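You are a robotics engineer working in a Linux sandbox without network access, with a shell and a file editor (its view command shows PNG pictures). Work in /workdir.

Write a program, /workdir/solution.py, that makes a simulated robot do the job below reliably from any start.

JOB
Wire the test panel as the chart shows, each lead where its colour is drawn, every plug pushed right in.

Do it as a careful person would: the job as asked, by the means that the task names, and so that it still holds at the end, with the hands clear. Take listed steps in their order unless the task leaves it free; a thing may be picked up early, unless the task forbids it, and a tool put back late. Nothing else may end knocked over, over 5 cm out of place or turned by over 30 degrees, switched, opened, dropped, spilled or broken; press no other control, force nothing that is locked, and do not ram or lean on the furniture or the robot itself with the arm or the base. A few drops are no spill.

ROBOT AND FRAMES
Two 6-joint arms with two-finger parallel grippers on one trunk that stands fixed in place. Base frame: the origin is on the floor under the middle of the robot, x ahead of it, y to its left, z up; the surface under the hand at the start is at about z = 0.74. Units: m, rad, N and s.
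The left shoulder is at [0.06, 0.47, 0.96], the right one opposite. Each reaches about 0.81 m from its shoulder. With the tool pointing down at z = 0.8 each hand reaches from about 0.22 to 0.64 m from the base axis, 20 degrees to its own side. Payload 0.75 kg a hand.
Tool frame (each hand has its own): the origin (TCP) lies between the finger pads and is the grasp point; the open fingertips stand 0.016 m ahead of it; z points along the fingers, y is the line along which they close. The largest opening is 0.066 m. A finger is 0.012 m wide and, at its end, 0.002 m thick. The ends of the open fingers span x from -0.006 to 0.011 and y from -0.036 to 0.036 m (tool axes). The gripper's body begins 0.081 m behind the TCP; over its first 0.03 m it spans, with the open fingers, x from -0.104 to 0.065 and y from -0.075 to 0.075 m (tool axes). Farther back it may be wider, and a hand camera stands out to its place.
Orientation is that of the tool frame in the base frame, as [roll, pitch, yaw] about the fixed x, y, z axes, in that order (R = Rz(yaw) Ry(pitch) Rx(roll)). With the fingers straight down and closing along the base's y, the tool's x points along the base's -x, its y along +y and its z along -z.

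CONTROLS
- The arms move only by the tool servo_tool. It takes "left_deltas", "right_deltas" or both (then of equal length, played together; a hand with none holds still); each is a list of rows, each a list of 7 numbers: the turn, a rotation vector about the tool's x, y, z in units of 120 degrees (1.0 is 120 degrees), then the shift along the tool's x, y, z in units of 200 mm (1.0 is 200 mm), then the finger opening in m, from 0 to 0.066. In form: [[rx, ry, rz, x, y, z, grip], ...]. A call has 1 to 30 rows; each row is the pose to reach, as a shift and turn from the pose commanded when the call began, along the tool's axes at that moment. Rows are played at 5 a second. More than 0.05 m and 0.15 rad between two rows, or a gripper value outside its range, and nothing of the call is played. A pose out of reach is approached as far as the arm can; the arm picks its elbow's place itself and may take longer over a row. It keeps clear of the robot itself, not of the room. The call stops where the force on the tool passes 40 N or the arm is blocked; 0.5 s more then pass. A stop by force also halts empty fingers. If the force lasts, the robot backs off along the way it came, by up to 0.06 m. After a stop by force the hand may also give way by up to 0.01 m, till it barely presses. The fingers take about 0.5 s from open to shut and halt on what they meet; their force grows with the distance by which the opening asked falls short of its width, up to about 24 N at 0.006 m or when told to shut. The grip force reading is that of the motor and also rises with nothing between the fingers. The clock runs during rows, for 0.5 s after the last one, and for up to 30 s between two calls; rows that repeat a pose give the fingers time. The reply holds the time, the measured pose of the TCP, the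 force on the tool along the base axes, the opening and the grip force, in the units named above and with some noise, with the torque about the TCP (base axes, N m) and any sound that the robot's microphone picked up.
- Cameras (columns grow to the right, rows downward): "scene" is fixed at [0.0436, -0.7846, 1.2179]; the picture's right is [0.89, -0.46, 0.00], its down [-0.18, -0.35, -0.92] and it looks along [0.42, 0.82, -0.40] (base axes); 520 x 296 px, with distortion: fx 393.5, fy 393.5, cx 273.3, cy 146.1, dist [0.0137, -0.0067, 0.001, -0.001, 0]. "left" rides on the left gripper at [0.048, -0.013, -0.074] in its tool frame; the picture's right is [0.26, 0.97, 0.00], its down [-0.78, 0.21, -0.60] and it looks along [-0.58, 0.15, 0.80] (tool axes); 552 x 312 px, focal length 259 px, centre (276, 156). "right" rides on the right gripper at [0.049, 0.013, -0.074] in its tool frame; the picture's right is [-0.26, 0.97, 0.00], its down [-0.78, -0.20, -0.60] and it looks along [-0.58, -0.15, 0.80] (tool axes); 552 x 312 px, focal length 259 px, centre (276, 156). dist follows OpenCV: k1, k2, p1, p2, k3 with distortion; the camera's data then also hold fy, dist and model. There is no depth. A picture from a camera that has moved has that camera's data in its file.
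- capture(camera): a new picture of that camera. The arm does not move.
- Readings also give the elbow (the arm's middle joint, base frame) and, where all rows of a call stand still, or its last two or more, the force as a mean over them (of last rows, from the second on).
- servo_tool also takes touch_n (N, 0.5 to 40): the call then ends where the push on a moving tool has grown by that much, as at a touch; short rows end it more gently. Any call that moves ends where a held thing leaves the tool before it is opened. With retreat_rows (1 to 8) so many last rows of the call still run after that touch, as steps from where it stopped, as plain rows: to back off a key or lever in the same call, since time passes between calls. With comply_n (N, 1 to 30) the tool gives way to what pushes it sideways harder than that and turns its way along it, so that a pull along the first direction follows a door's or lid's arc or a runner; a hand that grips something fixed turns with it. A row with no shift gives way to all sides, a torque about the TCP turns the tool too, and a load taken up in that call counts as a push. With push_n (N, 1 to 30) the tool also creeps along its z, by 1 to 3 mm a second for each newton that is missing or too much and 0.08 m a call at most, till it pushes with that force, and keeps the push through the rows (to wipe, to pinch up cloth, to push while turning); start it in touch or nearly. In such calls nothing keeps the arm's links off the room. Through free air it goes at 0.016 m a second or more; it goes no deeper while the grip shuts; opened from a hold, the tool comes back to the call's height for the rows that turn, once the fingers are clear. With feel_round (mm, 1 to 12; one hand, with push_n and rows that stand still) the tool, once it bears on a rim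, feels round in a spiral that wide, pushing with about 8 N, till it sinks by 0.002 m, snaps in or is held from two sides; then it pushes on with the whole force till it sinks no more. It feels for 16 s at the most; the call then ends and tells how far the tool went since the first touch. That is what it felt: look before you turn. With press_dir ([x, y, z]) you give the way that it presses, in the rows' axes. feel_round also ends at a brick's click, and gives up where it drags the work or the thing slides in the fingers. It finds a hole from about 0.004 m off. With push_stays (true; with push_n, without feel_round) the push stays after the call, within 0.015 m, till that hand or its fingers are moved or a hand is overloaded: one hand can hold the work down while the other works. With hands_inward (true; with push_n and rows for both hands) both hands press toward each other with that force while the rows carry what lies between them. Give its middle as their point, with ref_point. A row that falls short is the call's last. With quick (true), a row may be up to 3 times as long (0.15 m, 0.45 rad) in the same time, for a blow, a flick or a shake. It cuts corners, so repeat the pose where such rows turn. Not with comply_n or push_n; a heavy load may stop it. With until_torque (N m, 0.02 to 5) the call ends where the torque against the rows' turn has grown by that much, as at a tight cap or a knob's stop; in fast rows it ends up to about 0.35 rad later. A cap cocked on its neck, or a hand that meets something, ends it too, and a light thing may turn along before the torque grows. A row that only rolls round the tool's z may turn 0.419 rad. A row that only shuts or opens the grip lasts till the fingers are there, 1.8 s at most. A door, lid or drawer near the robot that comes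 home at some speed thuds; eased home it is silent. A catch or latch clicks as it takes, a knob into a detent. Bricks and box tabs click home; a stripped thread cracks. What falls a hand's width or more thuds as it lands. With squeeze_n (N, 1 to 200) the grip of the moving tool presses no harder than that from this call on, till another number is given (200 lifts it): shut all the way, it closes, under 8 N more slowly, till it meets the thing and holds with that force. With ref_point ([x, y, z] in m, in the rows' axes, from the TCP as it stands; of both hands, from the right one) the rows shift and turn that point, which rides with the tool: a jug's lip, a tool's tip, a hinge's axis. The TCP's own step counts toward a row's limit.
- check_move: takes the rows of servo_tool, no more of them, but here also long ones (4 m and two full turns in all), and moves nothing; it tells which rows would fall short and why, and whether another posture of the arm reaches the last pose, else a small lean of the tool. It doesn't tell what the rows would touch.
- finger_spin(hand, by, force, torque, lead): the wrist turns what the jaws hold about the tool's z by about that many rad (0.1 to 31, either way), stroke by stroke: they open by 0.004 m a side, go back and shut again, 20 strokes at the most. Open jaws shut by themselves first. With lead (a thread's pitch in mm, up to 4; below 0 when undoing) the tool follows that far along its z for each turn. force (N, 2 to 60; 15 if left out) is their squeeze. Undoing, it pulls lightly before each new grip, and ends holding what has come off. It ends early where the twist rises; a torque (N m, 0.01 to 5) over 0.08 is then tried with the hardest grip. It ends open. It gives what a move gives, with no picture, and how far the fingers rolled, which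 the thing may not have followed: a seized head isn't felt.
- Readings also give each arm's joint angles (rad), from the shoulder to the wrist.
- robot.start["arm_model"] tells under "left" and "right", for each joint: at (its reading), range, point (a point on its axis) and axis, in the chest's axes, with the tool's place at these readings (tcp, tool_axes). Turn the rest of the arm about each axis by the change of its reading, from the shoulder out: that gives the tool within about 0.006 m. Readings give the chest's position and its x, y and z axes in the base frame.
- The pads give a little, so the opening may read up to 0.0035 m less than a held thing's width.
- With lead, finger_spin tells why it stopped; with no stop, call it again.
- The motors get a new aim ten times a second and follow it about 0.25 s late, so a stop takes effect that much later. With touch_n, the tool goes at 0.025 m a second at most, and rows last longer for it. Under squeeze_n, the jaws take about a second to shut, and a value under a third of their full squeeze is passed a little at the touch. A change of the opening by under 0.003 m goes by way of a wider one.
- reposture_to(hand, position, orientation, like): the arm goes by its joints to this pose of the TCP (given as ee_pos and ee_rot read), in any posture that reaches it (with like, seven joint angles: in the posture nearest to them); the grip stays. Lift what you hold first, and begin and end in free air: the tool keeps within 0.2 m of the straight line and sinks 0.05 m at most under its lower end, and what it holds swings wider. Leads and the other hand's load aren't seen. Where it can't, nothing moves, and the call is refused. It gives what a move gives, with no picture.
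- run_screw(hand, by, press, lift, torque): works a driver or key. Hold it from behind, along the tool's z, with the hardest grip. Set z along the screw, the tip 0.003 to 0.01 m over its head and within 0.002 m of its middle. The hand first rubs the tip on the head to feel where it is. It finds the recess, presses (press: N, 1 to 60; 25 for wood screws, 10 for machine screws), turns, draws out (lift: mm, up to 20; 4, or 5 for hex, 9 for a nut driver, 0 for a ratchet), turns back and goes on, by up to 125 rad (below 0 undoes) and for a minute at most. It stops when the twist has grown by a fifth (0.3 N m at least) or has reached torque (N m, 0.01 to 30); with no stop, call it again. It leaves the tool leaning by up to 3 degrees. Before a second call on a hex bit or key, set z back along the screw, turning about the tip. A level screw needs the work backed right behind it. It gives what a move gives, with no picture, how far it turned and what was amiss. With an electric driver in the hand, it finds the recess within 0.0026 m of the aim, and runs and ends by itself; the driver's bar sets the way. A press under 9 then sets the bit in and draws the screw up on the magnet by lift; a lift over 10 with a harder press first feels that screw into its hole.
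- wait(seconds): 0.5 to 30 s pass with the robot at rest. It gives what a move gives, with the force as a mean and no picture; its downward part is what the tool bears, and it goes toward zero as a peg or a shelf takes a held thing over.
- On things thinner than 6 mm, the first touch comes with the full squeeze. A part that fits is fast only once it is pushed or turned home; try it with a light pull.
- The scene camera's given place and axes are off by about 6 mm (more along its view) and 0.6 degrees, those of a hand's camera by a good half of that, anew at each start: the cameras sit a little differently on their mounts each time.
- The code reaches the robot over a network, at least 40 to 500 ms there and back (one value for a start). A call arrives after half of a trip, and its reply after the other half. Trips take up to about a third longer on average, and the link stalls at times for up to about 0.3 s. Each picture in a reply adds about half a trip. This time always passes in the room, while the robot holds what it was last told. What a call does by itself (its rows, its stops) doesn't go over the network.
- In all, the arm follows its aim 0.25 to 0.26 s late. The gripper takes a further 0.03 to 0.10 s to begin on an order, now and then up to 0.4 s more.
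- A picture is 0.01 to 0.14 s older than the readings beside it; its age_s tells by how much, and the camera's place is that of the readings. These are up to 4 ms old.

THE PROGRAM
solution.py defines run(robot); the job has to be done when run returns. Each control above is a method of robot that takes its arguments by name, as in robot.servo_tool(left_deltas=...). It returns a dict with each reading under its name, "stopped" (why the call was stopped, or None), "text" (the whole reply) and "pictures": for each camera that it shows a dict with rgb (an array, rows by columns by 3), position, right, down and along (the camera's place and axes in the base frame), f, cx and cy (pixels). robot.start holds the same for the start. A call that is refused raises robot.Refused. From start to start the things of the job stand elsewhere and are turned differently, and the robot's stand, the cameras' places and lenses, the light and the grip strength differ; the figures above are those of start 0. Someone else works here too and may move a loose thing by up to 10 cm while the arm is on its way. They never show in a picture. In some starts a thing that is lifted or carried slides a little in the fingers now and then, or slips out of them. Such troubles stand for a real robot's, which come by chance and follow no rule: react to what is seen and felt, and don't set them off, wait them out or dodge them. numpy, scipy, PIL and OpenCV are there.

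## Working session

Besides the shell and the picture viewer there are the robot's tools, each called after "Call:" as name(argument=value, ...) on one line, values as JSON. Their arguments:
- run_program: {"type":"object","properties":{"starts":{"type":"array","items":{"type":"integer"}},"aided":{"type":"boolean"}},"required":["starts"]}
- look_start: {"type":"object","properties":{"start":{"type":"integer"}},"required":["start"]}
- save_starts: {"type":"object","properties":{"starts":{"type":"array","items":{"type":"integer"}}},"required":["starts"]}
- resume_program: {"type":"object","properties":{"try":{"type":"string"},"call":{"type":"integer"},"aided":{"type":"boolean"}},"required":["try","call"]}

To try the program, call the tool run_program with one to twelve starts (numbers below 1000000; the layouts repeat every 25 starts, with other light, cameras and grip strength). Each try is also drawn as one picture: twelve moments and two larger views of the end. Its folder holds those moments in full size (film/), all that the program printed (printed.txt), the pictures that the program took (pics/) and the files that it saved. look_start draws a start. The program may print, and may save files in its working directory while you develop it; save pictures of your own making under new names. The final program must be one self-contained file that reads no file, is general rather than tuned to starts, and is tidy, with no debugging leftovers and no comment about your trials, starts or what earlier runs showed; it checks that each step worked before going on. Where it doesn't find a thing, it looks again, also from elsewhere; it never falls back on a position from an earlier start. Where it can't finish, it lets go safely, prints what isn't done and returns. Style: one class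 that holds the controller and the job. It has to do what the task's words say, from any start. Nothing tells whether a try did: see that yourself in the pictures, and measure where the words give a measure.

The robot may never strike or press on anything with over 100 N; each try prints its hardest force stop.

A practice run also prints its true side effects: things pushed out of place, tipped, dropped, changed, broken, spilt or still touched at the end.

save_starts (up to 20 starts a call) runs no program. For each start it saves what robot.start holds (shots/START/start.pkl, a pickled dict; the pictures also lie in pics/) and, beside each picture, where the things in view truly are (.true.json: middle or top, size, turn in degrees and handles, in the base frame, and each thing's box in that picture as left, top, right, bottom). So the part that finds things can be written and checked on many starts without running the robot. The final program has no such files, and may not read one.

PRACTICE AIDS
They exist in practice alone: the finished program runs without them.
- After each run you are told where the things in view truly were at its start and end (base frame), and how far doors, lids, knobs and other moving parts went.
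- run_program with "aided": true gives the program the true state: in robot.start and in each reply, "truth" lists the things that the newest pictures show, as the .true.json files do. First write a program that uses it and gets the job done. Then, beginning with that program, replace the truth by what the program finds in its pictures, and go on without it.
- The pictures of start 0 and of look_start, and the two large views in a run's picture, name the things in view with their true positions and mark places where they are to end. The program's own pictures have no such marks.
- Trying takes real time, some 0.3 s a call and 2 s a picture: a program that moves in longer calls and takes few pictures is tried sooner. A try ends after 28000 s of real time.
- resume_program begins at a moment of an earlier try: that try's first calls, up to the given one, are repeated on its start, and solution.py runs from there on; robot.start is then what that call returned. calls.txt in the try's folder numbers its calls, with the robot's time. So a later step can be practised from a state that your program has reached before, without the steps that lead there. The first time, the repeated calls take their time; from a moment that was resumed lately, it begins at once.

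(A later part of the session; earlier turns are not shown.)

```bash
cd /workdir; sed -n 860,1270p wiring.py
```

```text
            return {}
        covered = cv2.dilate(self.finger_mask(view).astype(np.float32), np.ones((9, 9)))
        around = np.array([(u, v) for u in (-1.5, 0, 1.5) for v in (-1.5, 0, 1.5)])
        paper = np.percentile(sample(view.grey, match[1][:, None] + 8 * around), 85)
        return {number: np.median(sample(view.rgb, uv + around), axis=0) / view.arm.white * 230 / paper
                for number, uv in enumerate(match[2])
                if self.inside(view, uv, 6) and sample(covered, uv) == 0}

    def read_chart(self):
        """Reads from the chart which two sockets each colour joins."""
        seen = {}
        for hand, azimuth, tilt, offset in (
                ("left", 0, 25, (-0.04, 0.05, 0.18)), ("left", -20, 40, (-0.06, 0.06, 0.17)),
                ("left", -20, 30, (-0.04, 0.12, 0.19)), ("left", -10, 35, (-0.08, 0.0, 0.2)),
                ("right", 20, 40, (-0.06, -0.06, 0.17)), ("right", 0, 25, (-0.04, -0.05, 0.18))):
            arm = self.take_turn(hand)
            view = self.look_from(arm, self.on_panel(np.array(offset)), leaning(azimuth, tilt))
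            for number, colour in self.chart_dots(view).items():
                seen.setdefault(number, []).append(colour)
            if len(seen) < len(SOCKETS):
                continue
            colours = {number: np.median(seen[number], axis=0) for number in seen}
            gaps = sorted((np.linalg.norm(colours[a] - colours[b]), a, b)
                          for a in colours for b in colours if a < b)
            self.leads = []
            for gap, a, b in gaps:
                if gap < 40 and a in colours and b in colours:
                    colour = (colours.pop(a) + colours.pop(b)) / 2
                    self.leads.append(SimpleNamespace(sockets=(a, b), colour=colour.astype(np.float32),
                                                      place=None))
            if not colours:
                return
        raise Trouble("the chart could not be read")

    def take_turn(self, hand):
        """Moves the other arm out of this one's way."""
        for arm in self.arms.values():
            if arm.name != hand and arm.side * self.tool(arm)[0][1] < 0.35:
                self.park(arm)
        return self.arms[hand]

    # ---------------------------------------------------------------------- plugs

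    def outline(self, view, tip, axis):
        """Pixels, outward normals and weights of the outline of plugs (the axis points rearward)."""
        along, radius, angle, end, weight = OUTLINE.T
        tip, axis = tip[..., None, :], axis[..., None, :]
        ahead = ((view.position - tip) * axis).sum(axis=-1)
        toward = view.position - tip - ahead[..., None] * axis
        distance = np.linalg.norm(toward, axis=-1)
        toward = toward / distance[..., None]
        aside = np.cross(axis, toward)
        angle = np.where(end == 0, np.sign(angle) * np.arccos(np.minimum(radius / distance, 1)),
                         np.where(end * (ahead - along) > 0, np.pi - angle, angle))[..., None]
        radial = np.cos(angle) * toward + np.sin(angle) * aside
        points = tip + along[:, None] * axis + radius[:, None] * radial
        tangent = np.where(end[:, None] == 0, axis, np.cross(axis, radial))
        uv = self.project(view, points)
        normals = unit((self.project(view, points + 1e-4 * tangent) - uv)[..., ::-1] * [1, -1] + 1e-9)
        outward = uv - self.project(view, tip + np.clip(along - end, PIN + 0.008, BARREL - 0.008)[:, None] * axis)
        outward = np.where(end[:, None] == 0, self.project(view, points + 1e-4 * radial) - uv, outward)
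        normals *= np.sign((normals * outward).sum(axis=-1, keepdims=True))
        past = np.clip(along, PIN, BARREL) - along
        hidden = (past * (ahead - along) > 0) & (np.abs(past) * distance < RADIUS * np.abs(ahead - along))
        return uv, normals, weight * ~hidden * self.inside(view, uv, 2)

    def outline_score(self, view, tip, axis, reach=1.5):
        """How much of such an outline the picture shows, from 0 to 1."""
        uv, normals, weights = self.outline(view, tip, axis)
        step = np.linalg.norm(sample(view.smooth, uv + reach * normals)
                              - sample(view.smooth, uv - reach * normals), axis=-1)
        return (weights * step / (step + 25)).sum(axis=-1) / OUTLINE[:, 4].sum()

    def fit_plug(self, views, tip, axis, spread):
        """Moves a guessed plug onto the edges in pictures.

        The spread is that of the barrel's middle and of the axis, as a 6 x 6 matrix.
        """
        start = np.r_[tip + MIDDLE * axis, axis]
        prior = np.linalg.inv(spread + 1e-12 * np.eye(6))
        prior[3:, 3:] += 1e4 * np.outer(axis, axis)
        state, steps = start.copy(), np.arange(-6, 6.01, 0.5)
        for softness in (3.0, 2.0, 1.5, 1.0, 0.8, 0.6, 0.6):
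            trials = state + np.vstack([np.zeros(6), 1e-5 * np.eye(6)])
            axes = unit(trials[:, 3:])
            information, pull, support = prior.copy(), prior @ (start - state), []
            for view in views:
                uv, normals, weights = self.outline(view, trials[:, :3] - MIDDLE * axes, axes)
                jacobian = ((uv[1:] - uv[0]) * normals[0]).sum(axis=-1).T / 1e-5
                profile = sample(view.smooth, uv[0, :, None] + steps[:, None] * normals[0, :, None])
                slope = np.linalg.norm(profile[:, 2:] - profile[:, :-2], axis=-1)
                peak = (slope[:, 1:-1] >= slope[:, 2:]) & (slope[:, 1:-1] >= slope[:, :-2])
                merit = peak * np.sqrt(slope[:, 1:-1]) * np.exp(-0.25 * (steps[2:-2] / softness) ** 2)
                best = merit.argmax(axis=1)
                a, b, c = (slope[np.arange(len(best)), best + k] for k in range(3))
                gaps = steps[best + 2] + np.clip(0.25 * (c - a) / (2 * b - a - c + 1e-6), -0.25, 0.25)
                sure = weights[0] * b ** 2 / (b ** 2 + 50) / (1 + (gaps / softness) ** 2) ** 2
                information += jacobian.T * sure @ jacobian / softness ** 2
                pull += jacobian.T @ (sure * gaps) / softness ** 2
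                support.append(sure.sum() / OUTLINE[:, 4].sum())
            state += np.linalg.solve(information, pull)
        axis = unit(state[3:])
        return SimpleNamespace(tip=state[:3] - MIDDLE * axis, middle=state[:3], axis=axis,
                               support=np.array(support), spread=np.linalg.inv(information))

    @staticmethod
    def colour_gap(pixels, colour, darkest):
        """How far pixels are from a colour in any light or shade."""
        shade = np.clip(pixels @ colour / (colour @ colour), darkest, 1.25)
        gap = pixels - shade[..., None] * colour
        gap -= np.clip(gap.mean(axis=-1, keepdims=True), 0, 12)
        return np.sqrt(np.einsum("...k,...k", gap, gap)) / (pixels.max(axis=-1) + 40)

    def likeness(self, view, lead):
        """For each pixel, how much it looks like a lead's colour and unlike the others."""
        if view.misfit is None:
            pixels = view.smooth / view.arm.white
            view.misfit = {other.sockets: self.colour_gap(pixels, other.colour, 0.33 if other.colour.min() > 190 else 0.15)
                           for other in self.leads}
        own = view.misfit[lead.sockets]
        rival = np.min([misfit for key, misfit in view.misfit.items() if key != lead.sockets], axis=0)
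        like = np.exp(-(own / 0.13) ** 2) / (1 + np.exp(np.clip((own - rival) / 0.02 - 2, -9, 9)))
        return like.astype(np.float32)

    def behind_panel(self, eye, points):
        eye, points = ((p - self.panel[:3]) @ about_z(self.panel[3]) for p in (eye, points))
        share = np.clip(points[..., 2:] / (points[..., 2:] - eye[2] - 1e-9), 0, 1)
        crossing = np.abs(points + share * (eye - points))[..., :2]
        return (points[..., 2] < 0) & (crossing < FACE).all(axis=-1)

    def hidden(self, view, points):
        """Which points a picture cannot show, being outside it or behind a finger or the panel."""
        uv = self.project(view, points)
        return (~self.inside(view, uv, 2) | (sample(view.fingers, uv) > 0)
                | self.behind_panel(view.position, points))

    @staticmethod
    def find_bars(view, like):
        """Short bars of a colour: strength, pixel, angle and width of each, the strongest first."""
        bars = []
        for width in (9, 12, 16, 21, 28):
            small, tone = (cv2.resize(image, None, fx=8 / width, fy=8 / width, interpolation=cv2.INTER_AREA)
                           for image in (view.smooth, like))
            tone = cv2.blur(tone, (5, 5))
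            rows, columns = np.nonzero(tone > 0.35)
            if not len(rows):
                continue
            small = cv2.GaussianBlur(small, (0, 0), 0.8)
            spots = np.c_[columns, rows].astype(np.float32)
            angles = np.arange(12) * np.pi / 12
            strength = []
            for angle in angles:
                along, across = np.array([[np.cos(angle), np.sin(angle)], [-np.sin(angle), np.cos(angle)]])
                offsets = np.array([-3.5, 0, 3.5])[:, None, None] * along + np.array([-6, -2, 2, 6])[:, None] * across
                c = sample(small, spots[:, None, None] + offsets)
                gaps = c[:, :, [0, 0, 3, 3]] - c[:, :, [1, 2, 1, 2]]
                edge = np.sqrt(np.einsum("ijkl,ijkl->ijk", gaps, gaps).min(axis=2))
                strength.append((edge / (edge + 30)).mean(axis=1))
            merit = np.zeros(tone.shape, np.float32)
            merit[rows, columns] = np.max(strength, axis=0) * tone[rows, columns]
            peaks = ((merit == cv2.dilate(merit, np.ones((7, 7)))) & (merit > 0.12))[rows, columns]
            bars += [(merit[rows[k], columns[k]], (spots[k] + 0.5) * width / 8 - 0.5,
                      angles[np.argmax([row[k] for row in strength])], width) for k in np.nonzero(peaks)[0]]
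        return sorted(bars, key=lambda bar: -bar[0])

    def plug_merit(self, views, likes, middle, axis):
        """How well pictures bear out plugs of a colour, one number for each picture."""
        merits = []
        for view, like in zip(views, likes):
            aside = unit(np.cross(axis, view.position - middle))
            spots = np.array([(s, side) for s in (-0.009, 0, 0.009) for side in (-0.003, 0.003)]
                             + [(s - MIDDLE, 0) for s in (0.046, 0.05, 0.055, 0.004, 0.008, 0.011)])
            points = middle[:, None] + spots[:, :1] * axis[:, None] + spots[:, 1:] * aside[:, None]
            tone = sample(like, self.project(view, points))
            merit = tone[:, :6].mean(axis=1) * (self.outline_score(view, middle - MIDDLE * axis, axis)
                                                + 0.2 * (tone[:, 6:9] - tone[:, 9:]).mean(axis=1))
            merits.append(np.where(self.hidden(view, points[:, :6]).mean(axis=1) > 0.4, 0.15, merit))
        return np.array(merits)

    def find_plugs(self, views, lead, near=None, within=None):
        """Finds a lead's plugs, lying loose or else near a place, in pictures from different places."""
        likes = [self.likeness(view, lead) * (view.fingers == 0) for view in views]
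        floor = self.panel[2] - PANEL_HEIGHT
        taken = self.on_panel(SOCKETS[list(self.seated)] + [0, 0, MIDDLE - PIN])
        guesses = []
        for view, like in zip(views, likes):
            count = 0
            for _, uv, angle, width in self.find_bars(view, like):
                ray = self.rays(view, uv)
                middles = view.position + ray * (2 * RADIUS * view.f / width * np.arange(0.7, 1.5, 0.015))[:, None]
                local = (middles - self.panel[:3]) @ about_z(self.panel[3])
                low = np.where((np.abs(local[:, :2]) < FACE).all(axis=1), self.panel[2], floor - 0.012)
                keep = (middles[:, 2] > low) & (local[:, 2] < 0.08) & (local[:, 0] < 0.2)
                if near is not None:
                    keep = np.linalg.norm(middles - near, axis=1) < within
                keep &= (np.linalg.norm(middles[:, None] - taken, axis=2) > 0.009).all(axis=1)
                middles = middles[keep]
                if not len(middles):
                    continue
                tones = sum(np.where(self.hidden(v, middles), 0.4, sample(tone, self.project(v, middles)))
                            for v, tone in zip(views, likes)) - 0.2 * np.abs(middles[:, 2] - floor - RADIUS)
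                middles = middles[np.argsort(-tones)[:12]]
                along = self.rays(view, uv + [np.cos(angle), np.sin(angle)]) - ray
                along = unit(along - unit(ray) * (along @ unit(ray)))
                swings = np.radians(np.r_[-60:61:20, 120:241:20])[:, None]
                axes = np.cos(swings) * along + np.sin(swings) * unit(ray)
                axes = axes[axes[:, 2] > -0.5]
                middles, axes = np.repeat(middles, len(axes), axis=0), np.tile(axes, (len(middles), 1))
                merits = self.plug_merit(views, likes, middles, axes).mean(axis=0)
                guesses.append((merits.max(), middles[merits.argmax()], axes[merits.argmax()]))
                count += 1
                if count == 12:
                    break
        plugs = []
        for _, middle, axis in sorted(guesses, key=lambda guess: -guess[0])[:8]:
            trials = [self.refine_plug(views, likes, middle, way * axis, 0.004, 0.2) for way in (1, -1)]
            plugs.append(max(trials, key=lambda plug: plug.merit))
        found = []
        for plug in sorted(plugs, key=lambda plug: -plug.merit):
            if (np.linalg.norm(plug.middle - taken, axis=1) > 0.009).all() \
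                    and all(np.linalg.norm(plug.middle - other.middle) > 0.011 for other in found):
                found.append(plug)
        return found

    def refine_plug(self, views, likes, middle, axis, shift, swing):
        """Searches round a guessed plug, then fits it to the edges."""
        random = np.random.default_rng(0)
        for scale in (1, 0.5):
            middles = middle + scale * shift * random.normal(size=(120, 3)) * (np.arange(120) > 0)[:, None] / 2
            axes = unit(axis + scale * swing * random.normal(size=(120, 3)) * (np.arange(120) > 0)[:, None] / 2)
            best = self.plug_merit(views, likes, middles, axes).mean(axis=0).argmax()
            middle, axis = middles[best], axes[best]
        return self.fitted(views, likes, middle, axis, [shift] * 3 + [swing] * 3)

    def fitted(self, views, likes, middle, axis, spreads):
        """A guessed plug fitted to the pictures that show it, with its merit."""
        showing = [view for view in views if not self.hidden(view, middle)] or views
        plug = self.fit_plug(showing, middle - MIDDLE * axis, axis, np.diag(spreads) ** 2)
        plug.merits = self.plug_merit(views, likes, plug.middle[None], plug.axis[None])[:, 0]
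        plug.merit = plug.merits.mean()
        return plug

    def laid_flat(self, views, likes, plug):
        """Lays a plug that was seen close to the mat or the face flat, unless the pictures speak against that."""
        floor = self.floor(plug.middle)
        rise = floor + RADIUS - plug.middle[2]
        if abs(rise) > 0.008:
            return plug
        sight = unit(plug.middle - views[plug.merits.argmax()].position)
        axis = unit(plug.axis - sight * plug.axis[2] / sight[2])
        flat = max((self.fitted(views, likes, plug.middle + sight * rise / sight[2] + slide * axis, axis,
                                [0.002, 0.002, 0.0002, 0.04, 0.04, 0.002])
                    for slide in (0, -0.002, 0.002, -0.005, 0.005)),
                   key=lambda other: other.merit + other.support.mean())
        sunk = max(floor + 0.001 - plug.middle[2] + 0.025 * abs(plug.axis[2]), 0)
        self.note("flat", 1000 * rise, plug.axis[2], plug.merit, plug.support, flat.merit, flat.support)
        return flat if flat.merit > plug.merit - (0.2 if abs(rise) < 0.003 else 0.05) - 50 * sunk else plug

    def trace_cable(self, views, lead, place):
        """The course of a cable that hangs down toward a place."""
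        grid = np.arange(-0.08, 0.0801, 0.002)
        points = place + np.stack(np.meshgrid(np.arange(0.15, -0.03, -0.005), grid, grid, indexing="ij")[::-1], axis=-1)
        merits = []
        for view in views:
            ridge = np.linalg.norm(view.smooth - cv2.medianBlur(view.smooth.astype(np.uint8), 21), axis=2)
            ridge = cv2.GaussianBlur(ridge / (ridge + 25) * (0.1 + self.likeness(view, lead)), (0, 0), 1.3)
            uv = self.project(view, points)
            merits.append(sample(np.where(view.fingers > 0, np.float32(0.15), ridge), uv) * self.inside(view, uv))
        merits = np.mean(merits, axis=0) + np.min(merits, axis=0)
        steps = np.array(list(product(range(-2, 3), repeat=2)))
        total, choices = merits[0], []
        for merit in merits[1:]:
            padded = np.pad(total, 2, constant_values=-9)
            ways = np.array([padded[2 + a:len(grid) + 2 + a, 2 + b:len(grid) + 2 + b] - 0.05 * (a * a + b * b)
                             for a, b in steps])
            choices.append(ways.argmax(axis=0))
            total = ways.max(axis=0) + merit
        cells = [np.unravel_index(total.argmax(), total.shape)]
        for choice in choices[::-1]:
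            cells.insert(0, tuple(cells[0] + steps[choice[cells[0]]]))
        return np.array([level[cell] for level, cell in zip(points, cells)])

    def find_hanging(self, views, lead, place):
        """Finds the plug at the end of a hanging cable, and where the cable passes 0.1 m above it."""
        course = self.trace_cable(views, lead, place)
        likes = [self.likeness(view, lead) * (view.fingers == 0) for view in views]
        axes = np.array([UP] + [about_z(azimuth) @ about_y(tilt) @ UP for tilt in (0.3, 0.6, 0.9, 1.2)
                                for azimuth in np.arange(12) * np.pi / 6])
        rears = course[course[:, 2] < place[2] + 0.08]
        middles, axes = (rears[:, None] - (PLUG - MIDDLE) * axes).reshape(-1, 3), np.tile(axes, (len(rears), 1))
        merits = self.plug_merit(views, likes, middles, axes).mean(axis=0) + 0.1 * axes[:, 2]
        plugs = [self.refine_plug(views, likes, middles[(merits * (axes[:, 2] == 1)).argmax()], UP, 0.005, 0.08)]
        for _ in range(4):
            best = merits.argmax()
            plugs.append(self.refine_plug(views, likes, middles[best], axes[best], 0.005, 0.25))
            merits[np.linalg.norm(middles - middles[best], axis=1) < 0.008] = 0
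        plug = max(plugs, key=lambda plug: plug.merit + 2 * plug.support.mean() - 0.5 * np.arccos(plug.axis[2]))
        plug.cable = course[np.abs(course[:, 2] - plug.middle[2] - 0.123).argmin()]
        return plug

    def views_of(self, target, hand=None):
        """Yields pictures of a place, each from a direction unlike those before."""
        arm = self.take_turn(hand or ("left" if target[1] > 0 else "right"))
        arm.grip = OPEN
        offset, mounting = self.camera_mount(arm)
        options, sights = [], []
        for azimuth in range(-120, 121, 20):
            for tilt in (-30, -15, 0, 15):
                axes = leaning(azimuth, tilt)
                sight = axes @ mounting @ unit(np.array([0, -0.12, 1]))
                distance = max(0.23, (self.panel[2] + 0.165 - target[2]) / -sight[2])
                position = target - distance * sight - axes @ offset
                q = self.easy_posture(arm, position, axes)
                if q is not None and self.room(position, axes, OPEN)[0] > 0.02:
                    behind = self.behind_panel(target - distance * sight, target - 0.01 * UP)
                    cost = 4 * distance + 2 * behind + 0.3 * self.strain(q)
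                    options.append(SimpleNamespace(q=q, sight=sight, cost=cost))
        while options:
            best = min(options, key=lambda option: option.cost + 0.25 * np.abs(option.q - arm.q).max() + sum(
                4 * max(0.5 - np.linalg.norm(option.sight - sight), 0) for sight in sights))
            options = [option for option in options if option is not best]
            sights.append(best.sight)
            self.travel({arm.name: best.q})
            yield self.look(arm)

    def stations(self):
        """Places on the mat round the panel, the likeliest for a plug first."""
        spots = [(-0.15, 0), (-0.12, 0.22), (0.06, 0.22), (0.06, -0.22), (-0.12, -0.22),
                 (0, 0.07), (0, -0.07), (-0.15, 0.11), (-0.15, -0.11), (-0.03, 0.33), (-0.03, -0.33)]
        heights = [0 if (np.abs(spot) < FACE).all() else -PANEL_HEIGHT for spot in spots]
        return list(self.on_panel(np.c_[spots, heights] + RADIUS * UP))

    def take_stock(self):
        """Notes roughly where each lead lies."""
        merits = {lead.sockets: 0.3 for lead in self.leads}
        for station in self.stations()[:5]:
            views = list(islice(self.views_of(station), 2))
            for lead in self.leads:
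                plugs = self.find_plugs(views, lead) if views else []
                self.note("stock", lead.sockets, [(p.middle.round(3).tolist(), float(round(p.merit, 2))) for p in plugs[:3] if p.merit > 0.2])
                if plugs and plugs[0].merit > merits[lead.sockets]:
                    merits[lead.sockets], lead.place = plugs[0].merit, plugs[0].middle

    def locate(self, lead):
        """Finds a lead's loose plugs where they should be, or else anywhere round the panel."""
        places = self.stations()
        if lead.place is not None:
            places = [lead.place] + sorted(places, key=lambda place: np.linalg.norm(place - lead.place))
        for place in places:
            views = []
            for view in islice(self.views_of(place), 3 if place is lead.place else 2):
                views.append(view)
                if len(views) < 2:
                    continue
                plugs = self.find_plugs(views, lead)
                self.note("found", [(p.middle.round(3).tolist(), p.axis.round(2).tolist(), p.merits.round(2).tolist()) for p in plugs[:3]])
                plugs = [plug for plug in plugs if plug.merit > max(0.4, 0.6 * plugs[0].merit)]
                if plugs:
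                    lead.place, likes = plugs[0].middle, [self.likeness(view, lead) for view in views]
                    return [self.laid_flat(views, likes, plug) for plug in plugs[:2]], views
        raise Trouble("a plug was not found")

    # ------------------------------------------------------------------- planning

    def hand_points(self, opening):
        finger = self.skins[0] + [0, opening / 2, 0]
        return np.vstack([finger, finger * [1, -1, 1], self.skins[1]])

    def hand_tree(self, position, axes, opening, held=None):
        points = self.hand_points(opening)
        if held:
            points = np.vstack([points, held.tip + np.arange(0, 0.08, 0.01)[:, None] * held.axis])
        return cKDTree(position + points @ axes.T)

    def gap(self, tree, position, axes, opening):
        """The distance, up to 0.06 m, of a hand from the points of the other."""
        points = position + self.hand_points(opening)[::2] @ axes.T
        return min(tree.query(points, distance_upper_bound=0.06)[0].min(), 0.06)

    def obstacles(self, position, axes, opening):
        """The hand's room from solid things, and from a plug and its cable in each socket."""
        points = self.hand_points(opening)
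        margin = np.interp(points[:, 2], [-0.08, 0.016], [0.003, 0.0])
        points = position + points @ axes.T
        x, y, z = ((points - self.panel[:3]) @ about_z(self.panel[3])).T
        u, v, _ = ((points - self.chart[:3]) @ about_z(self.chart[3])).T
        beyond = np.array([np.abs(x) - FACE[0], np.abs(y) - FACE[1], z])
        solid = np.min([z + PANEL_HEIGHT + 0.001,
                        np.linalg.norm(np.maximum(beyond, 0), axis=0) + np.minimum(beyond.max(axis=0), 0),
                        np.max([0.9 * (CHART[0] + 0.45 * z - u), np.abs(v) - CHART[1], z - CHART[2]], axis=0)], axis=0)
        low = z < 0.09
        away, z = np.sqrt((x[low] - SOCKETS[:, :1]) ** 2 + (y[low] - SOCKETS[:, 1:2]) ** 2), z[low]
        gaps = np.sqrt(away ** 2 + np.maximum(z - PLUG + PIN + 0.003, 0) ** 2) - RADIUS - margin[low]
        crowding = np.clip(1 - away / 0.035, 0, 1) * np.clip((0.085 - z) / 0.04, 0, 1)
        return (solid - margin).min(), gaps.min(axis=1, initial=0.06), crowding.max(axis=1, initial=0)

    def room(self, position, axes, opening):
        """The hand's room from solid things and seated plugs, and how far it intrudes where cables rise."""
        solid, gaps, crowding = self.obstacles(position, axes, opening)
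        return gaps[list(self.seated)].min(initial=solid), crowding[list(self.seated)].sum()

    def easy_posture(self, arm, position, axes):
        """The posture for a pose with the wrist bent forward, clear of its limits and the trunk; or None."""
        wrist = position - arm.hand * axes[:, 2] - arm.shoulder
        if np.hypot(wrist[0], wrist[2] + 0.11) < 0.14:
            return None
        return next((q for q in self.postures(arm, position, axes, 0.15) if q[4] > 0.22), None)

    @staticmethod
    def strain(q):
        """A cost for postures near the end of the reach or with a nearly straight wrist."""
```

```bash
cd /workdir; sed -n 1270,1680p wiring.py
```

```text
        """A cost for postures near the end of the reach or with a nearly straight wrist."""
        return 3 * max(0.9 - q[2], 0) + 3 * max(0.45 - q[4], 0) + 0.1 * abs(q[3]) + 0.05 * abs(q[5])

    @staticmethod
    def facing(arm, position, tilt, swivel=0):
        """Tool axes with the fingers leaning away from the shoulder, or by a swivel more across."""
        away = position - arm.shoulder
        return leaning(np.degrees(np.arctan2(away[1], away[0])) - arm.side * swivel, tilt)

    @staticmethod
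    def grasped(angle):
        """A plug in the tool frame, its pin turned from the fingers toward the camera by an angle."""
        axis = -np.array([np.sin(np.radians(angle)), 0, np.cos(np.radians(angle))])
        return SimpleNamespace(tip=PINCH - MIDDLE * axis, axis=axis)

    @staticmethod
    def angle_of(held):
        return np.degrees(np.arctan2(-held.axis[0], -held.axis[2]))

    @staticmethod
    def upright(held, azimuth):
        """Tool axes that make a held plug vertical, with the fingers leaning toward an azimuth."""
        ahead = unit(UP - held.axis * held.axis[2])
        return about_z(np.radians(azimuth)) @ np.array([ahead, np.cross(held.axis, ahead), held.axis])

    @staticmethod
    def placed(held, position, axes):
        """A held plug in the base frame."""
        tip, axis = position + axes @ held.tip, axes @ held.axis
        return SimpleNamespace(tip=tip, axis=axis, middle=tip + MIDDLE * axis, rear=tip + PLUG * axis)

    def over(self, held, number, azimuth, height):
        """The pose that holds a plug upright with its tip at a height over a socket."""
        axes = self.upright(held, azimuth)
        return self.on_panel(SOCKETS[number]) + height * UP - axes @ held.tip, axes

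    def ways_in(self, arm, held, number):
        """The ways to put a held plug into a socket: azimuth, cost, and added cost of a plug in each socket."""
        ways, others = [np.r_[0, BARRED, np.zeros(len(SOCKETS))]], (SOCKETS - SOCKETS[number])[:, :2]
        usable = USABLE[0] < self.angle_of(held) < USABLE[1] and abs((PINCH - held.tip) @ held.axis - 0.031) < 0.011
        for azimuth in range(-120, 121, 5) if usable else ():
            position, axes = self.over(held, number, azimuth, -PIN)
            low = self.easy_posture(arm, position - 0.008 * UP, axes)
            if low is None or self.easy_posture(arm, position + 0.05 * UP, axes) is None:
                continue
            solid, gaps, crowding = self.obstacles(position + 0.002 * UP, axes, CLEAR)
            tight = np.interp(np.r_[solid, gaps], [-0.0041, -0.004, 0.002], [BARRED, 1.2, 0])
            sight = ((axes @ (arm.mount[0] - held.tip)) @ about_z(self.panel[3]))[:2]
            aside = np.linalg.norm(others - np.clip(others @ sight / (sight @ sight), 0, 1)[:, None] * sight, axis=1)
            outward = azimuth * arm.side
            added = tight[1:] + 0.6 * crowding + 3 * np.clip(1 - aside / 0.03, 0, 1)
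            added[number] = 0
            ways.append(np.r_[azimuth, tight[0] + self.strain(low) + abs(outward + 30) / 120 + max(outward, 0) / 40, added])
        return np.array(ways)

    @staticmethod
    def costs_of(ways, filled):
        return ways[:, 1] + ways[:, 2:][:, list(filled)].sum(axis=1)

    def way_in(self, arm, held, number, chance=0.0):
        """The cost and azimuth of the best way to put a held plug into a socket."""
        ways = self.ways_in(arm, held, number)
        costs = self.costs_of(ways, self.seated) + chance * self.random.random(len(ways))
        return costs.min(), ways[costs.argmin(), 0]

    def all_ways(self, numbers):
        return {(hand, number): self.ways_in(self.arms[hand], self.grasped(48), number)
                for hand in HANDS for number in numbers}

    def share_out(self, lead, filled, ways):
        """Decides which hand fills which socket of a lead after some others are filled; gives the cost."""
        numbers = sorted(lead.sockets, key=lambda number: -SOCKETS[number, 0])
        costs = {(hand, number): (self.costs_of(ways[hand, number], list(filled) + numbers[:k]).min()
                                  + 6 * max(-self.arms[hand].side * SOCKETS[number, 1] - 0.02, 0)) ** 2
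                 for hand in HANDS for k, number in enumerate(numbers)}
        cost, hands = min((sum(costs[pair] for pair in zip(hands, numbers)) + (hands[0] == hands[1]) * (8 + len(filled)),
                           hands) for hands in product(HANDS, repeat=2))
        lead.hands = dict(zip(numbers, hands))
        return cost

    def plan(self):
        """Puts the leads in the order in which the plugs already seated are least in the way."""
        ways, plans = self.all_ways(range(len(SOCKETS))), [(0, [])]
        for _ in self.leads:
            longer = {}
            for (cost, order), lead in product(plans, self.leads):
                filled = [number for earlier in order for number in earlier.sockets]
                if lead.sockets[0] not in filled:
                    lateness = 2 * len(order) * SOCKETS[list(lead.sockets), 0].sum()
                    longer.setdefault(frozenset(filled + list(lead.sockets)), []).append(
                        (cost + self.share_out(lead, filled, ways) + lateness, order + [lead]))
            plans = [min(options, key=lambda plan: plan[0]) for options in longer.values()]
        self.leads = plans[0][1]

    def duties(self, arm, lead):
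        """The free sockets of a lead that an arm is to fill."""
        return [number for number, hand in lead.hands.items() if hand == arm.name and number not in self.seated]

    def choices(self, arm, lead, angles):
        """Holds by which an arm may take a plug, each with the cost of going on from it."""
        holds, numbers = [self.grasped(angle) for angle in angles], self.duties(arm, lead)
        return [(arm, held, min([4] + [self.way_in(arm, held, number)[0] for number in numbers])
                 + abs(angle - 44) / 45) for held, angle in zip(holds, angles)]

    @staticmethod
    def cable_room(arm, plug, position, axes):
        """How far the cable of a hanging plug passes in front of the motor, or on its inner side."""
        x, y, z = axes.T @ (plug.cable - position) - PINCH
        front = z * np.sin(np.radians(GRAZING)) - x * np.cos(np.radians(GRAZING))
        aside = -arm.side * y - 0.026
        return np.hypot(max(front, 0), max(aside, 0)) + min(max(front, aside), 0)

    def best_grasp(self, plug, choices, tree=None, chance=0.0, like=None):
        """The best way to take a plug, among choices of an arm, a hold and a cost.

        If the plug hangs from the other hand, the tree holds that hand's points.
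        """
        grasps, hanging = [SimpleNamespace(cost=np.inf)], tree is not None
        across = unit(np.cross(plug.axis, [1, 0.02, 0.03] if abs(plug.axis[2]) > 0.7 else UP))
        for (arm, held, cost), slant, roll in product(choices, (0, -0.2, 0.2, -0.4, 0.4) if hanging else (0,),
                                                      np.radians(range(0, 360, 10))):
            axis, opening = unit(held.axis + [0, slant, 0]), AROUND + 0.015 * abs(slant)
            inner, outer = unit(UP - axis * axis[2]), turn(roll * plug.axis) @ across
            axes = np.array([plug.axis, outer, np.cross(plug.axis, outer)]).T @ [axis, inner, np.cross(axis, inner)]
            position, ahead = plug.middle - axes @ PINCH, axes[:, 2]
            retreat = -ahead if hanging else unit(UP - ahead)
            q = self.easy_posture(arm, position, axes) if ahead[2] < 0.3 else None
            if q is None or self.easy_posture(arm, position + APPROACH * retreat, axes) is None:
                continue
            room, crowding = self.room(position + 0.002 * UP, axes, opening)
            if room < -0.002:
                continue
            total = (cost + self.strain(q) + 0.5 * crowding + 500 * max(0.001 - room, 0) + 3 * axes[2, 1] ** 2
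                     + 1.5 * slant ** 2 + chance * self.random.random())
            if hanging:
                total += (2 * max(0.3 - ahead[0], 0) + 60 * max(0.025 - self.cable_room(arm, plug, position, axes), 0)
                          + 60 * max(0.05 - self.gap(tree, position - 0.012 * ahead, axes, opening), 0)
                          - 2.2 * axes[2, 1] ** 2 + (0 if like is None else 1.5 - np.trace(axes.T @ like) / 2))
            grasps.append(SimpleNamespace(cost=total, arm=arm, plug=plug, axis=axis, axes=axes,
                                          position=position, retreat=retreat, opening=opening))
        return min(grasps, key=lambda grasp: grasp.cost)

    def lookout(self, arm, number, pose):
        """A posture from which an arm sees a socket from the side while the other, at a pose, fills it."""
        worker, socket = self.other(arm), self.on_panel(SOCKETS[number])
        tree = self.hand_tree(pose[0], pose[1], CLEAR)
        first = unit((socket - pose[0] - pose[1] @ worker.mount[0])[:2])
        offset, mounting = self.camera_mount(arm)
        plugs = self.on_panel(SOCKETS[list(self.seated)])
        options = []
        free = np.array([[-0.42, -0.43, 1], [0.42, -0.43, 1]] if arm.held else [[0, -0.25, 1]])
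        for azimuth, tilt, ray, distance in product(range(-130, 131, 10), (10, 20, 30, 40, 50), unit(free),
                                                    (0.2, 0.24, 0.28)):
            axes = leaning(azimuth, tilt)
            sight = axes @ mounting @ ray
            position = socket - distance * sight - axes @ offset
            q = self.easy_posture(arm, position, axes)
            if q is None or position[2] < socket[2] + 0.075:
                continue
            if arm.held and np.linalg.norm(self.placed(arm.held, position, axes).rear - socket
                                           - (PLUG - PIN) * UP) > SPAN:
                continue
            line = socket + 0.015 * UP - np.linspace(0.02, 0.12, 21)[:, None] * sight
            blocked = (np.linalg.norm((line[:, None] - plugs)[..., :2], axis=2) < 0.012) \
                & (line[:, 2:] < socket[2] + 0.05)
            options.append((self.strain(q) + 2.5 * (first @ unit(sight[:2])) ** 2 + 5 * distance
                            + 0.7 * blocked.any() + 80 * max(0.012 - tree.query(line)[0].min(), 0)
                            + 8 * max(socket[2] + ABOVE - position[2], 0), q, position, axes))
        for _, q, position, axes in sorted(options, key=lambda option: option[0]):
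            if self.room(position, axes, arm.grip)[0] > 0.02 and all(
                    self.gap(tree, position - rise * UP, axes, arm.grip) > 0.035 for rise in (0, 0.04, -0.03)):
                return q
        raise Trouble("there is no room for both hands")

    def within_reach(self, arm, position, axes):
        """The posture for a pose, or for the nearest one toward the shoulder."""
        for share in np.arange(0, 0.6, 0.015):
            q = self.easy_posture(arm, position + share * (arm.shoulder - position) * [1, 1, 0], axes)
            if q is not None:
                return q
        raise Trouble(f"the {arm.name} arm cannot reach {np.round(position, 3)}")

    def shifted(self, arm, q, height, aside=0.0):
        """A posture like a given one, raised to a height and drawn toward the shoulder as need be."""
        position, axes = self.tool_at(arm, q)
        position = np.r_[position[0], position[1] + arm.side * aside, max(position[2], height)]
        for share in np.arange(0, 0.6, 0.015):
            for other in self.postures(arm, position + share * (arm.shoulder - position) * [1, 1, 0], axes, 0.03):
                if other[4] * q[4] > 0 and np.abs(other - q).max() < 2:
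                    return other
        return q

    def blend(self, arm, first, last, count):
        """Postures that turn the wrist's joints evenly while the TCP keeps to a straight line."""
        start, end = self.forward(arm, first)[0], self.forward(arm, last)[0]
        path = []
        for share in np.arange(1, count) / count:
            q = first + share * (last - first)
            for _ in range(3):
                here = self.forward(arm, q)[0]
                jacobian = np.array([self.forward(arm, q + d)[0] - here for d in 1e-4 * np.eye(6)[:3]]).T / 1e-4
                q[:3] += np.linalg.solve(jacobian.T @ jacobian + 0.001 * np.eye(3),
                                         jacobian.T @ (start + share * (end - start) - here))
                q[2] = max(q[2], 0.5)
            path.append(q)
        return path + [last]

    def route(self, stops):
        """Paths through equally many postures for each hand given, which the hands reach together."""
        arms = [self.arms[hand] for hand in stops]
        paths = {hand: [] for hand in stops}
        firsts = [arm.q for arm in arms]
        for lasts in zip(*stops.values()):
            way = max(max(np.abs(b - a).max() / 0.11,
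                          np.linalg.norm(self.forward(arm, b)[0] - self.forward(arm, a)[0]) / 0.03)
                      for arm, a, b in zip(arms, firsts, lasts))
            if way > 0.1 or not paths[arms[0].name]:
                for arm, a, b in zip(arms, firsts, lasts):
                    paths[arm.name] += self.blend(arm, a, b, int(way) + 1)
                firsts = lasts
        return paths

    def clearance(self, paths):
        """The least room that the hands have on paths, from things high up and from each other."""
        least = 0.06
        for k in range(len(next(iter(paths.values())))):
            poses = [(*self.tool_at(arm, paths[arm.name][k] if arm.name in paths else arm.q), arm.grip)
                     for arm in self.arms.values()]
            least = min([least, self.gap(self.hand_tree(*poses[0]), *poses[1]) - 0.01]
                        + [self.room(*pose)[0] for pose in poses if pose[0][2] > self.panel[2] + 0.1])
        return least

    def travel(self, goals, height=ABOVE):
        """Takes hands up, across at a height over the panel's face, and down to postures."""
        tries = []
        for rise, aside in ((0, 0), (0.03, 0), (0, 0.025), (0.03, 0.04), (0.07, 0), (0.12, 0.02)):
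            level = self.panel[2] + height + rise
            paths = self.route({hand: [self.shifted(self.arms[hand], q, level, aside)
                                       for q in (self.arms[hand].q, goal)] + [goal]
                                for hand, goal in goals.items()})
            tries.append((self.clearance(paths), paths))
            if tries[-1][0] > 0.012:
                break
        for hand in goals:
            self.arms[hand].drift = np.zeros(6)
        self.follow(max(tries, key=lambda trial: trial[0])[1])

    # ------------------------------------------------------------------- grasping

    def holds(self, arm):
        """Tells by the fingers' opening whether an arm still has its plug."""
        if not 0.007 < self.reply[arm.name + "_width"] < 0.0135:
            arm.held = None
        return arm.held is not None

    def hold_tone(self, view, tips, axes, colour):
        """How much of the barrel of plugs, placed in the tool frame, has a colour in a picture."""
        aside = unit(np.cross(axes, view.position - tips))
        spots = np.array(list(product(np.linspace(PIN + 0.002, BARREL - 0.002, 6), (-0.003, 0, 0.003))))
        points = tips[:, None] + spots[:, :1] * axes[:, None] + spots[:, 1:] * aside[:, None]
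        pixels = sample(view.smooth, self.project(view, points)) / view.arm.white
        return np.exp(-(self.colour_gap(pixels, colour, 0.15) / 0.13) ** 2).mean(axis=1)

    def fit_hold(self, view, held, swing, slide, depth):
        """The hold that best fits a picture, among those swung, slid and set deeper from a given one."""
        shares = np.array(list(product(*(np.linspace(-1, 1, count) for count in (7, 25, 5)))))
        angles = np.radians(self.angle_of(held) + swing * shares[:, 0])
        axes = -np.c_[np.sin(angles), 0 * angles, np.cos(angles)]
        along = (PINCH - held.tip) @ held.axis
        tips = (held.tip + along * held.axis + (slide * shares[:, 1:2] - along) * axes
                + depth * shares[:, 2:] * np.cross(axes, [0, 1, 0]))
        local, colour = self.hand_view(view), view.arm.colour
        best = (self.outline_score(local, tips, axes, 1.0) + 0.4 * self.hold_tone(local, tips, axes, colour)
                - 0.02 * np.abs(shares).sum(axis=1)).argmax()
        fit = self.fit_plug([local], tips[best], axes[best], np.diag([0.001, 0.0004, 0.001, 0.035, 0.015, 0.035]) ** 2)
        fit.tone = self.hold_tone(local, fit.tip[None], fit.axis[None], colour)[0]
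        fit.merit = fit.support[0] + 0.4 * fit.tone
        return fit

    def check_hold(self, arm, view, doubt=False):
        """Measures how the plug sits between the fingers, if it is in doubt or has shifted."""
        if not self.holds(arm):
            raise Trouble("a plug is not between the fingers")
        held, local = arm.held, self.hand_view(view)

        def shift(first, second):
            rows = [self.project(local, plug.tip + np.array([[0], [PIN], [BARREL]]) * plug.axis)[:, 1]
                    for plug in (first, second)]
            return np.abs(rows[0] - rows[1]).max()

        fits = [self.fit_hold(view, held, 2, 0.001, 0.0005)]
        if fits[0].merit < 0.85:
            fits.append(self.fit_hold(view, held, 9, 0.006, 0.002))
        if fits[-1].merit < 0.8:
            fits += [self.fit_hold(view, self.grasped(angle), 12, 0.014, 0.004) for angle in range(15, 166, 25)]
        best = max(fits, key=lambda fit: fit.merit - 0.07 * (fit is not fits[0]))
        fit = min((fit for fit in fits if shift(fit, best) < 3), key=lambda fit: -fit.axis @ held.axis)
        self.note("hold", arm.name, 1000 * fit.tip, self.angle_of(fit), fit.support, fit.tone, "was", 1000 * held.tip, self.angle_of(held), fits[0].merit, shift(fit, held))
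        if fit.support[0] > 0.2 and fit.tone > 0.5 and (doubt or shift(fit, held) > 3):
            arm.held = fit

    def sight_again(self, plug, lead, views):
        """Finds a plug again in the first of some pictures; the others help if it has not moved."""
        view, likes = views[0], [self.likeness(view, lead) for view in views]
        seen = self.refine_plug(views, likes, plug.middle, plug.axis, 0.004, 0.06)
        seen = self.fitted([view], likes[:1], seen.middle, seen.axis, [0.002] * 3 + [0.03] * 3)
        sight = unit(seen.middle - view.position)
        if seen.support[0] < 0.55:
            moved = max((self.refine_plug([view], likes[:1], seen.middle + way * sight, seen.axis, 0.006, 0.08)
                         for way in (-0.008, 0, 0.008, 0.016, 0.024)), key=lambda other: other.merit)
            if moved.merit > seen.merit + 0.05 and moved.support[0] > seen.support[0] + 0.1:
                seen = moved
        if seen.merit < 0.25:
            raise Trouble("a plug is not where it was seen")
        return self.laid_flat([view], likes[:1], seen)

    def take(self, grasp, plug, lead):
        """Grasps a plug just seen from a few centimetres off, looking at it again on the way."""
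        arm, axes = grasp.arm, grasp.axes
        floor = self.floor(plug.middle)
        lying = plug.middle[2] < floor + 0.025
        for distance, tolerance in ((0.015, 0), (0, 0), (0, 0.002), (0, 0.003), (0, 0.004)):
            before = plug
            if not distance:
                plug = self.sight_again(plug, lead, [self.look(arm)])
            turned = turn(np.cross(axes @ grasp.axis, plug.axis)) @ axes
            if distance and self.easy_posture(arm, plug.middle - turned @ PINCH, turned) is not None and self.room(
                    plug.middle - turned @ PINCH + 0.002 * UP, turned, grasp.opening)[0] > 0.0005:
                axes = turned
            goal = plug.middle - axes @ PINCH
            goal[2] += max(0, floor + 0.0003 - (goal + axes @ (FINGER[2] * [1, 0, 1]))[2])
            position, now = self.tool(arm)
            miss = now.T @ (goal + axes @ PINCH - position) - PINCH
            self.note("plug", plug.middle, plug.axis, plug.support, plug.merit, 1000 * (plug.middle - before.middle), "miss", 1000 * miss)
            if np.linalg.norm(miss * [1, 0.4, 1]) < tolerance * (1 + 0.8 * lying):
                break
            self.line(arm, goal + distance * grasp.retreat, axes, speed=0.05,
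                      push=0 if lying and not distance else None)
        else:
            raise Trouble("the fingers did not get round a plug")
        axis = unit(now.T @ plug.axis * [1, 0, 1])
        self.shut(arm, SimpleNamespace(tip=now.T @ (plug.middle - position) * [1, 0, 1] - MIDDLE * axis, axis=axis), lead)

    def shut(self, arm, held, lead):
        """Closes the fingers on a plug."""
        try:
            self.set_grip(arm, 0.0)
        except Trouble:
            self.set_grip(arm, 0.0)
        arm.held, arm.colour = held, lead.colour
        if not self.holds(arm):
            raise Trouble("the fingers missed a plug")

    def let_go(self, arm, opening=CLEAR):
        """Relaxes the arm, opens the fingers a little and draws them back."""
        self.line(arm, self.tool(arm)[0] + 0.001 * UP, push=0)
        self.set_grip(arm, opening)
        arm.held = None
        position, axes = self.tool(arm)
        self.line(arm, position + 0.045 * unit(0.4 * UP - axes[:, 2]), speed=0.08)

    def pick_up(self, lead):
        """Takes a plug that lies loose."""
        plugs, views = self.locate(lead)
        choices = [choice for arm in self.arms.values()
                   for choice in self.choices(arm, lead, (48, 55, 65, 78, 90, 105))]
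        for _ in range(3):
            grasp = min((self.best_grasp(plug, choices, chance=0.5 * lead.mishaps) for plug in plugs),
                        key=lambda grasp: grasp.cost - (grasp.cost < np.inf and 3 * grasp.plug.merit))
            if grasp.cost == np.inf:
                raise Trouble("a plug lies where no hand can take it")
            self.note("pick", lead.sockets, grasp.arm.name, grasp.cost, self.angle_of(grasp), grasp.axes[:, 2])
            arm = self.take_turn(grasp.arm.name)
            arm.grip = grasp.opening
            self.travel({arm.name: self.easy_posture(arm, grasp.position + APPROACH * grasp.retreat, grasp.axes)})
            views = [self.look(arm)] + views
            plugs = [self.sight_again(grasp.plug, lead, views)]
            if plugs[0].axis @ grasp.plug.axis > 0.975:
                break
        self.take(grasp, plugs[0], lead)
        self.line(arm, self.tool(arm)[0] + 0.03 * UP)
        self.check_hold(arm, self.look(arm), True)

    def resting_places(self, arm, lead):
        """Yields ways to lay a held plug on the face or the mat: cost, pose, posture, and the plug as it would lie."""
        other, plugs = self.other(arm), self.on_panel(SOCKETS[list(self.seated)])
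        anchors = [self.on_panel(SOCKETS[number]) + (PLUG - PIN) * UP for number in lead.sockets if number in self.seated]
        if other.held:
            anchors.append(self.placed(other.held, *self.tool(other)).rear)
        for x, y in product((-0.155, -0.13, -0.056, -0.028), np.arange(-0.171, 0.18, 0.038)):
            spot = self.on_panel(np.array([x, y, 0]))
            spot[2] = self.floor(spot)
            for tilt, azimuth in product((0, 15, 30, 45), range(0, 360, 20)):
                axes = self.facing(arm, spot, tilt) @ about_z(np.radians(azimuth))
                axis = axes @ arm.held.axis
                level = unit(axis * [1, 1, 0])
                ends = spot + np.array([[-0.01], [0.03], [0.06]]) * level
                if not -0.2 < axis[2] < 0.8 or any(self.floor(end + aside) != spot[2] for end in ends for aside in
                                                   0.015 * np.array([[1, 1, 0], [1, -1, 0], [-1, 1, 0], [-1, -1, 0]])):
                    continue
                position = spot + 0.004 * UP - axes @ arm.held.tip
                position[2] = max(position[2], spot[2] + 0.02)
                q = self.easy_posture(arm, position, axes)
                if q is None or any(np.linalg.norm(anchor - ends[2]) > 0.2 for anchor in anchors):
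                    continue
                cost = (self.strain(q) + 1.5 * max(axis[2], 0) + 0.1 * abs(q[5] - arm.q[5])
                        + sum(0.7 - 0.7 * unit(anchor - ends[2]) @ level for anchor in anchors)
                        + 40 * np.maximum(0.05 - np.linalg.norm((plugs[:, None] - ends)[..., :2], axis=2), 0).sum())
                yield cost, (position, axes), q, SimpleNamespace(middle=spot + RADIUS * UP + MIDDLE * level, axis=level)

    def lay_down(self, arm, lead):
```

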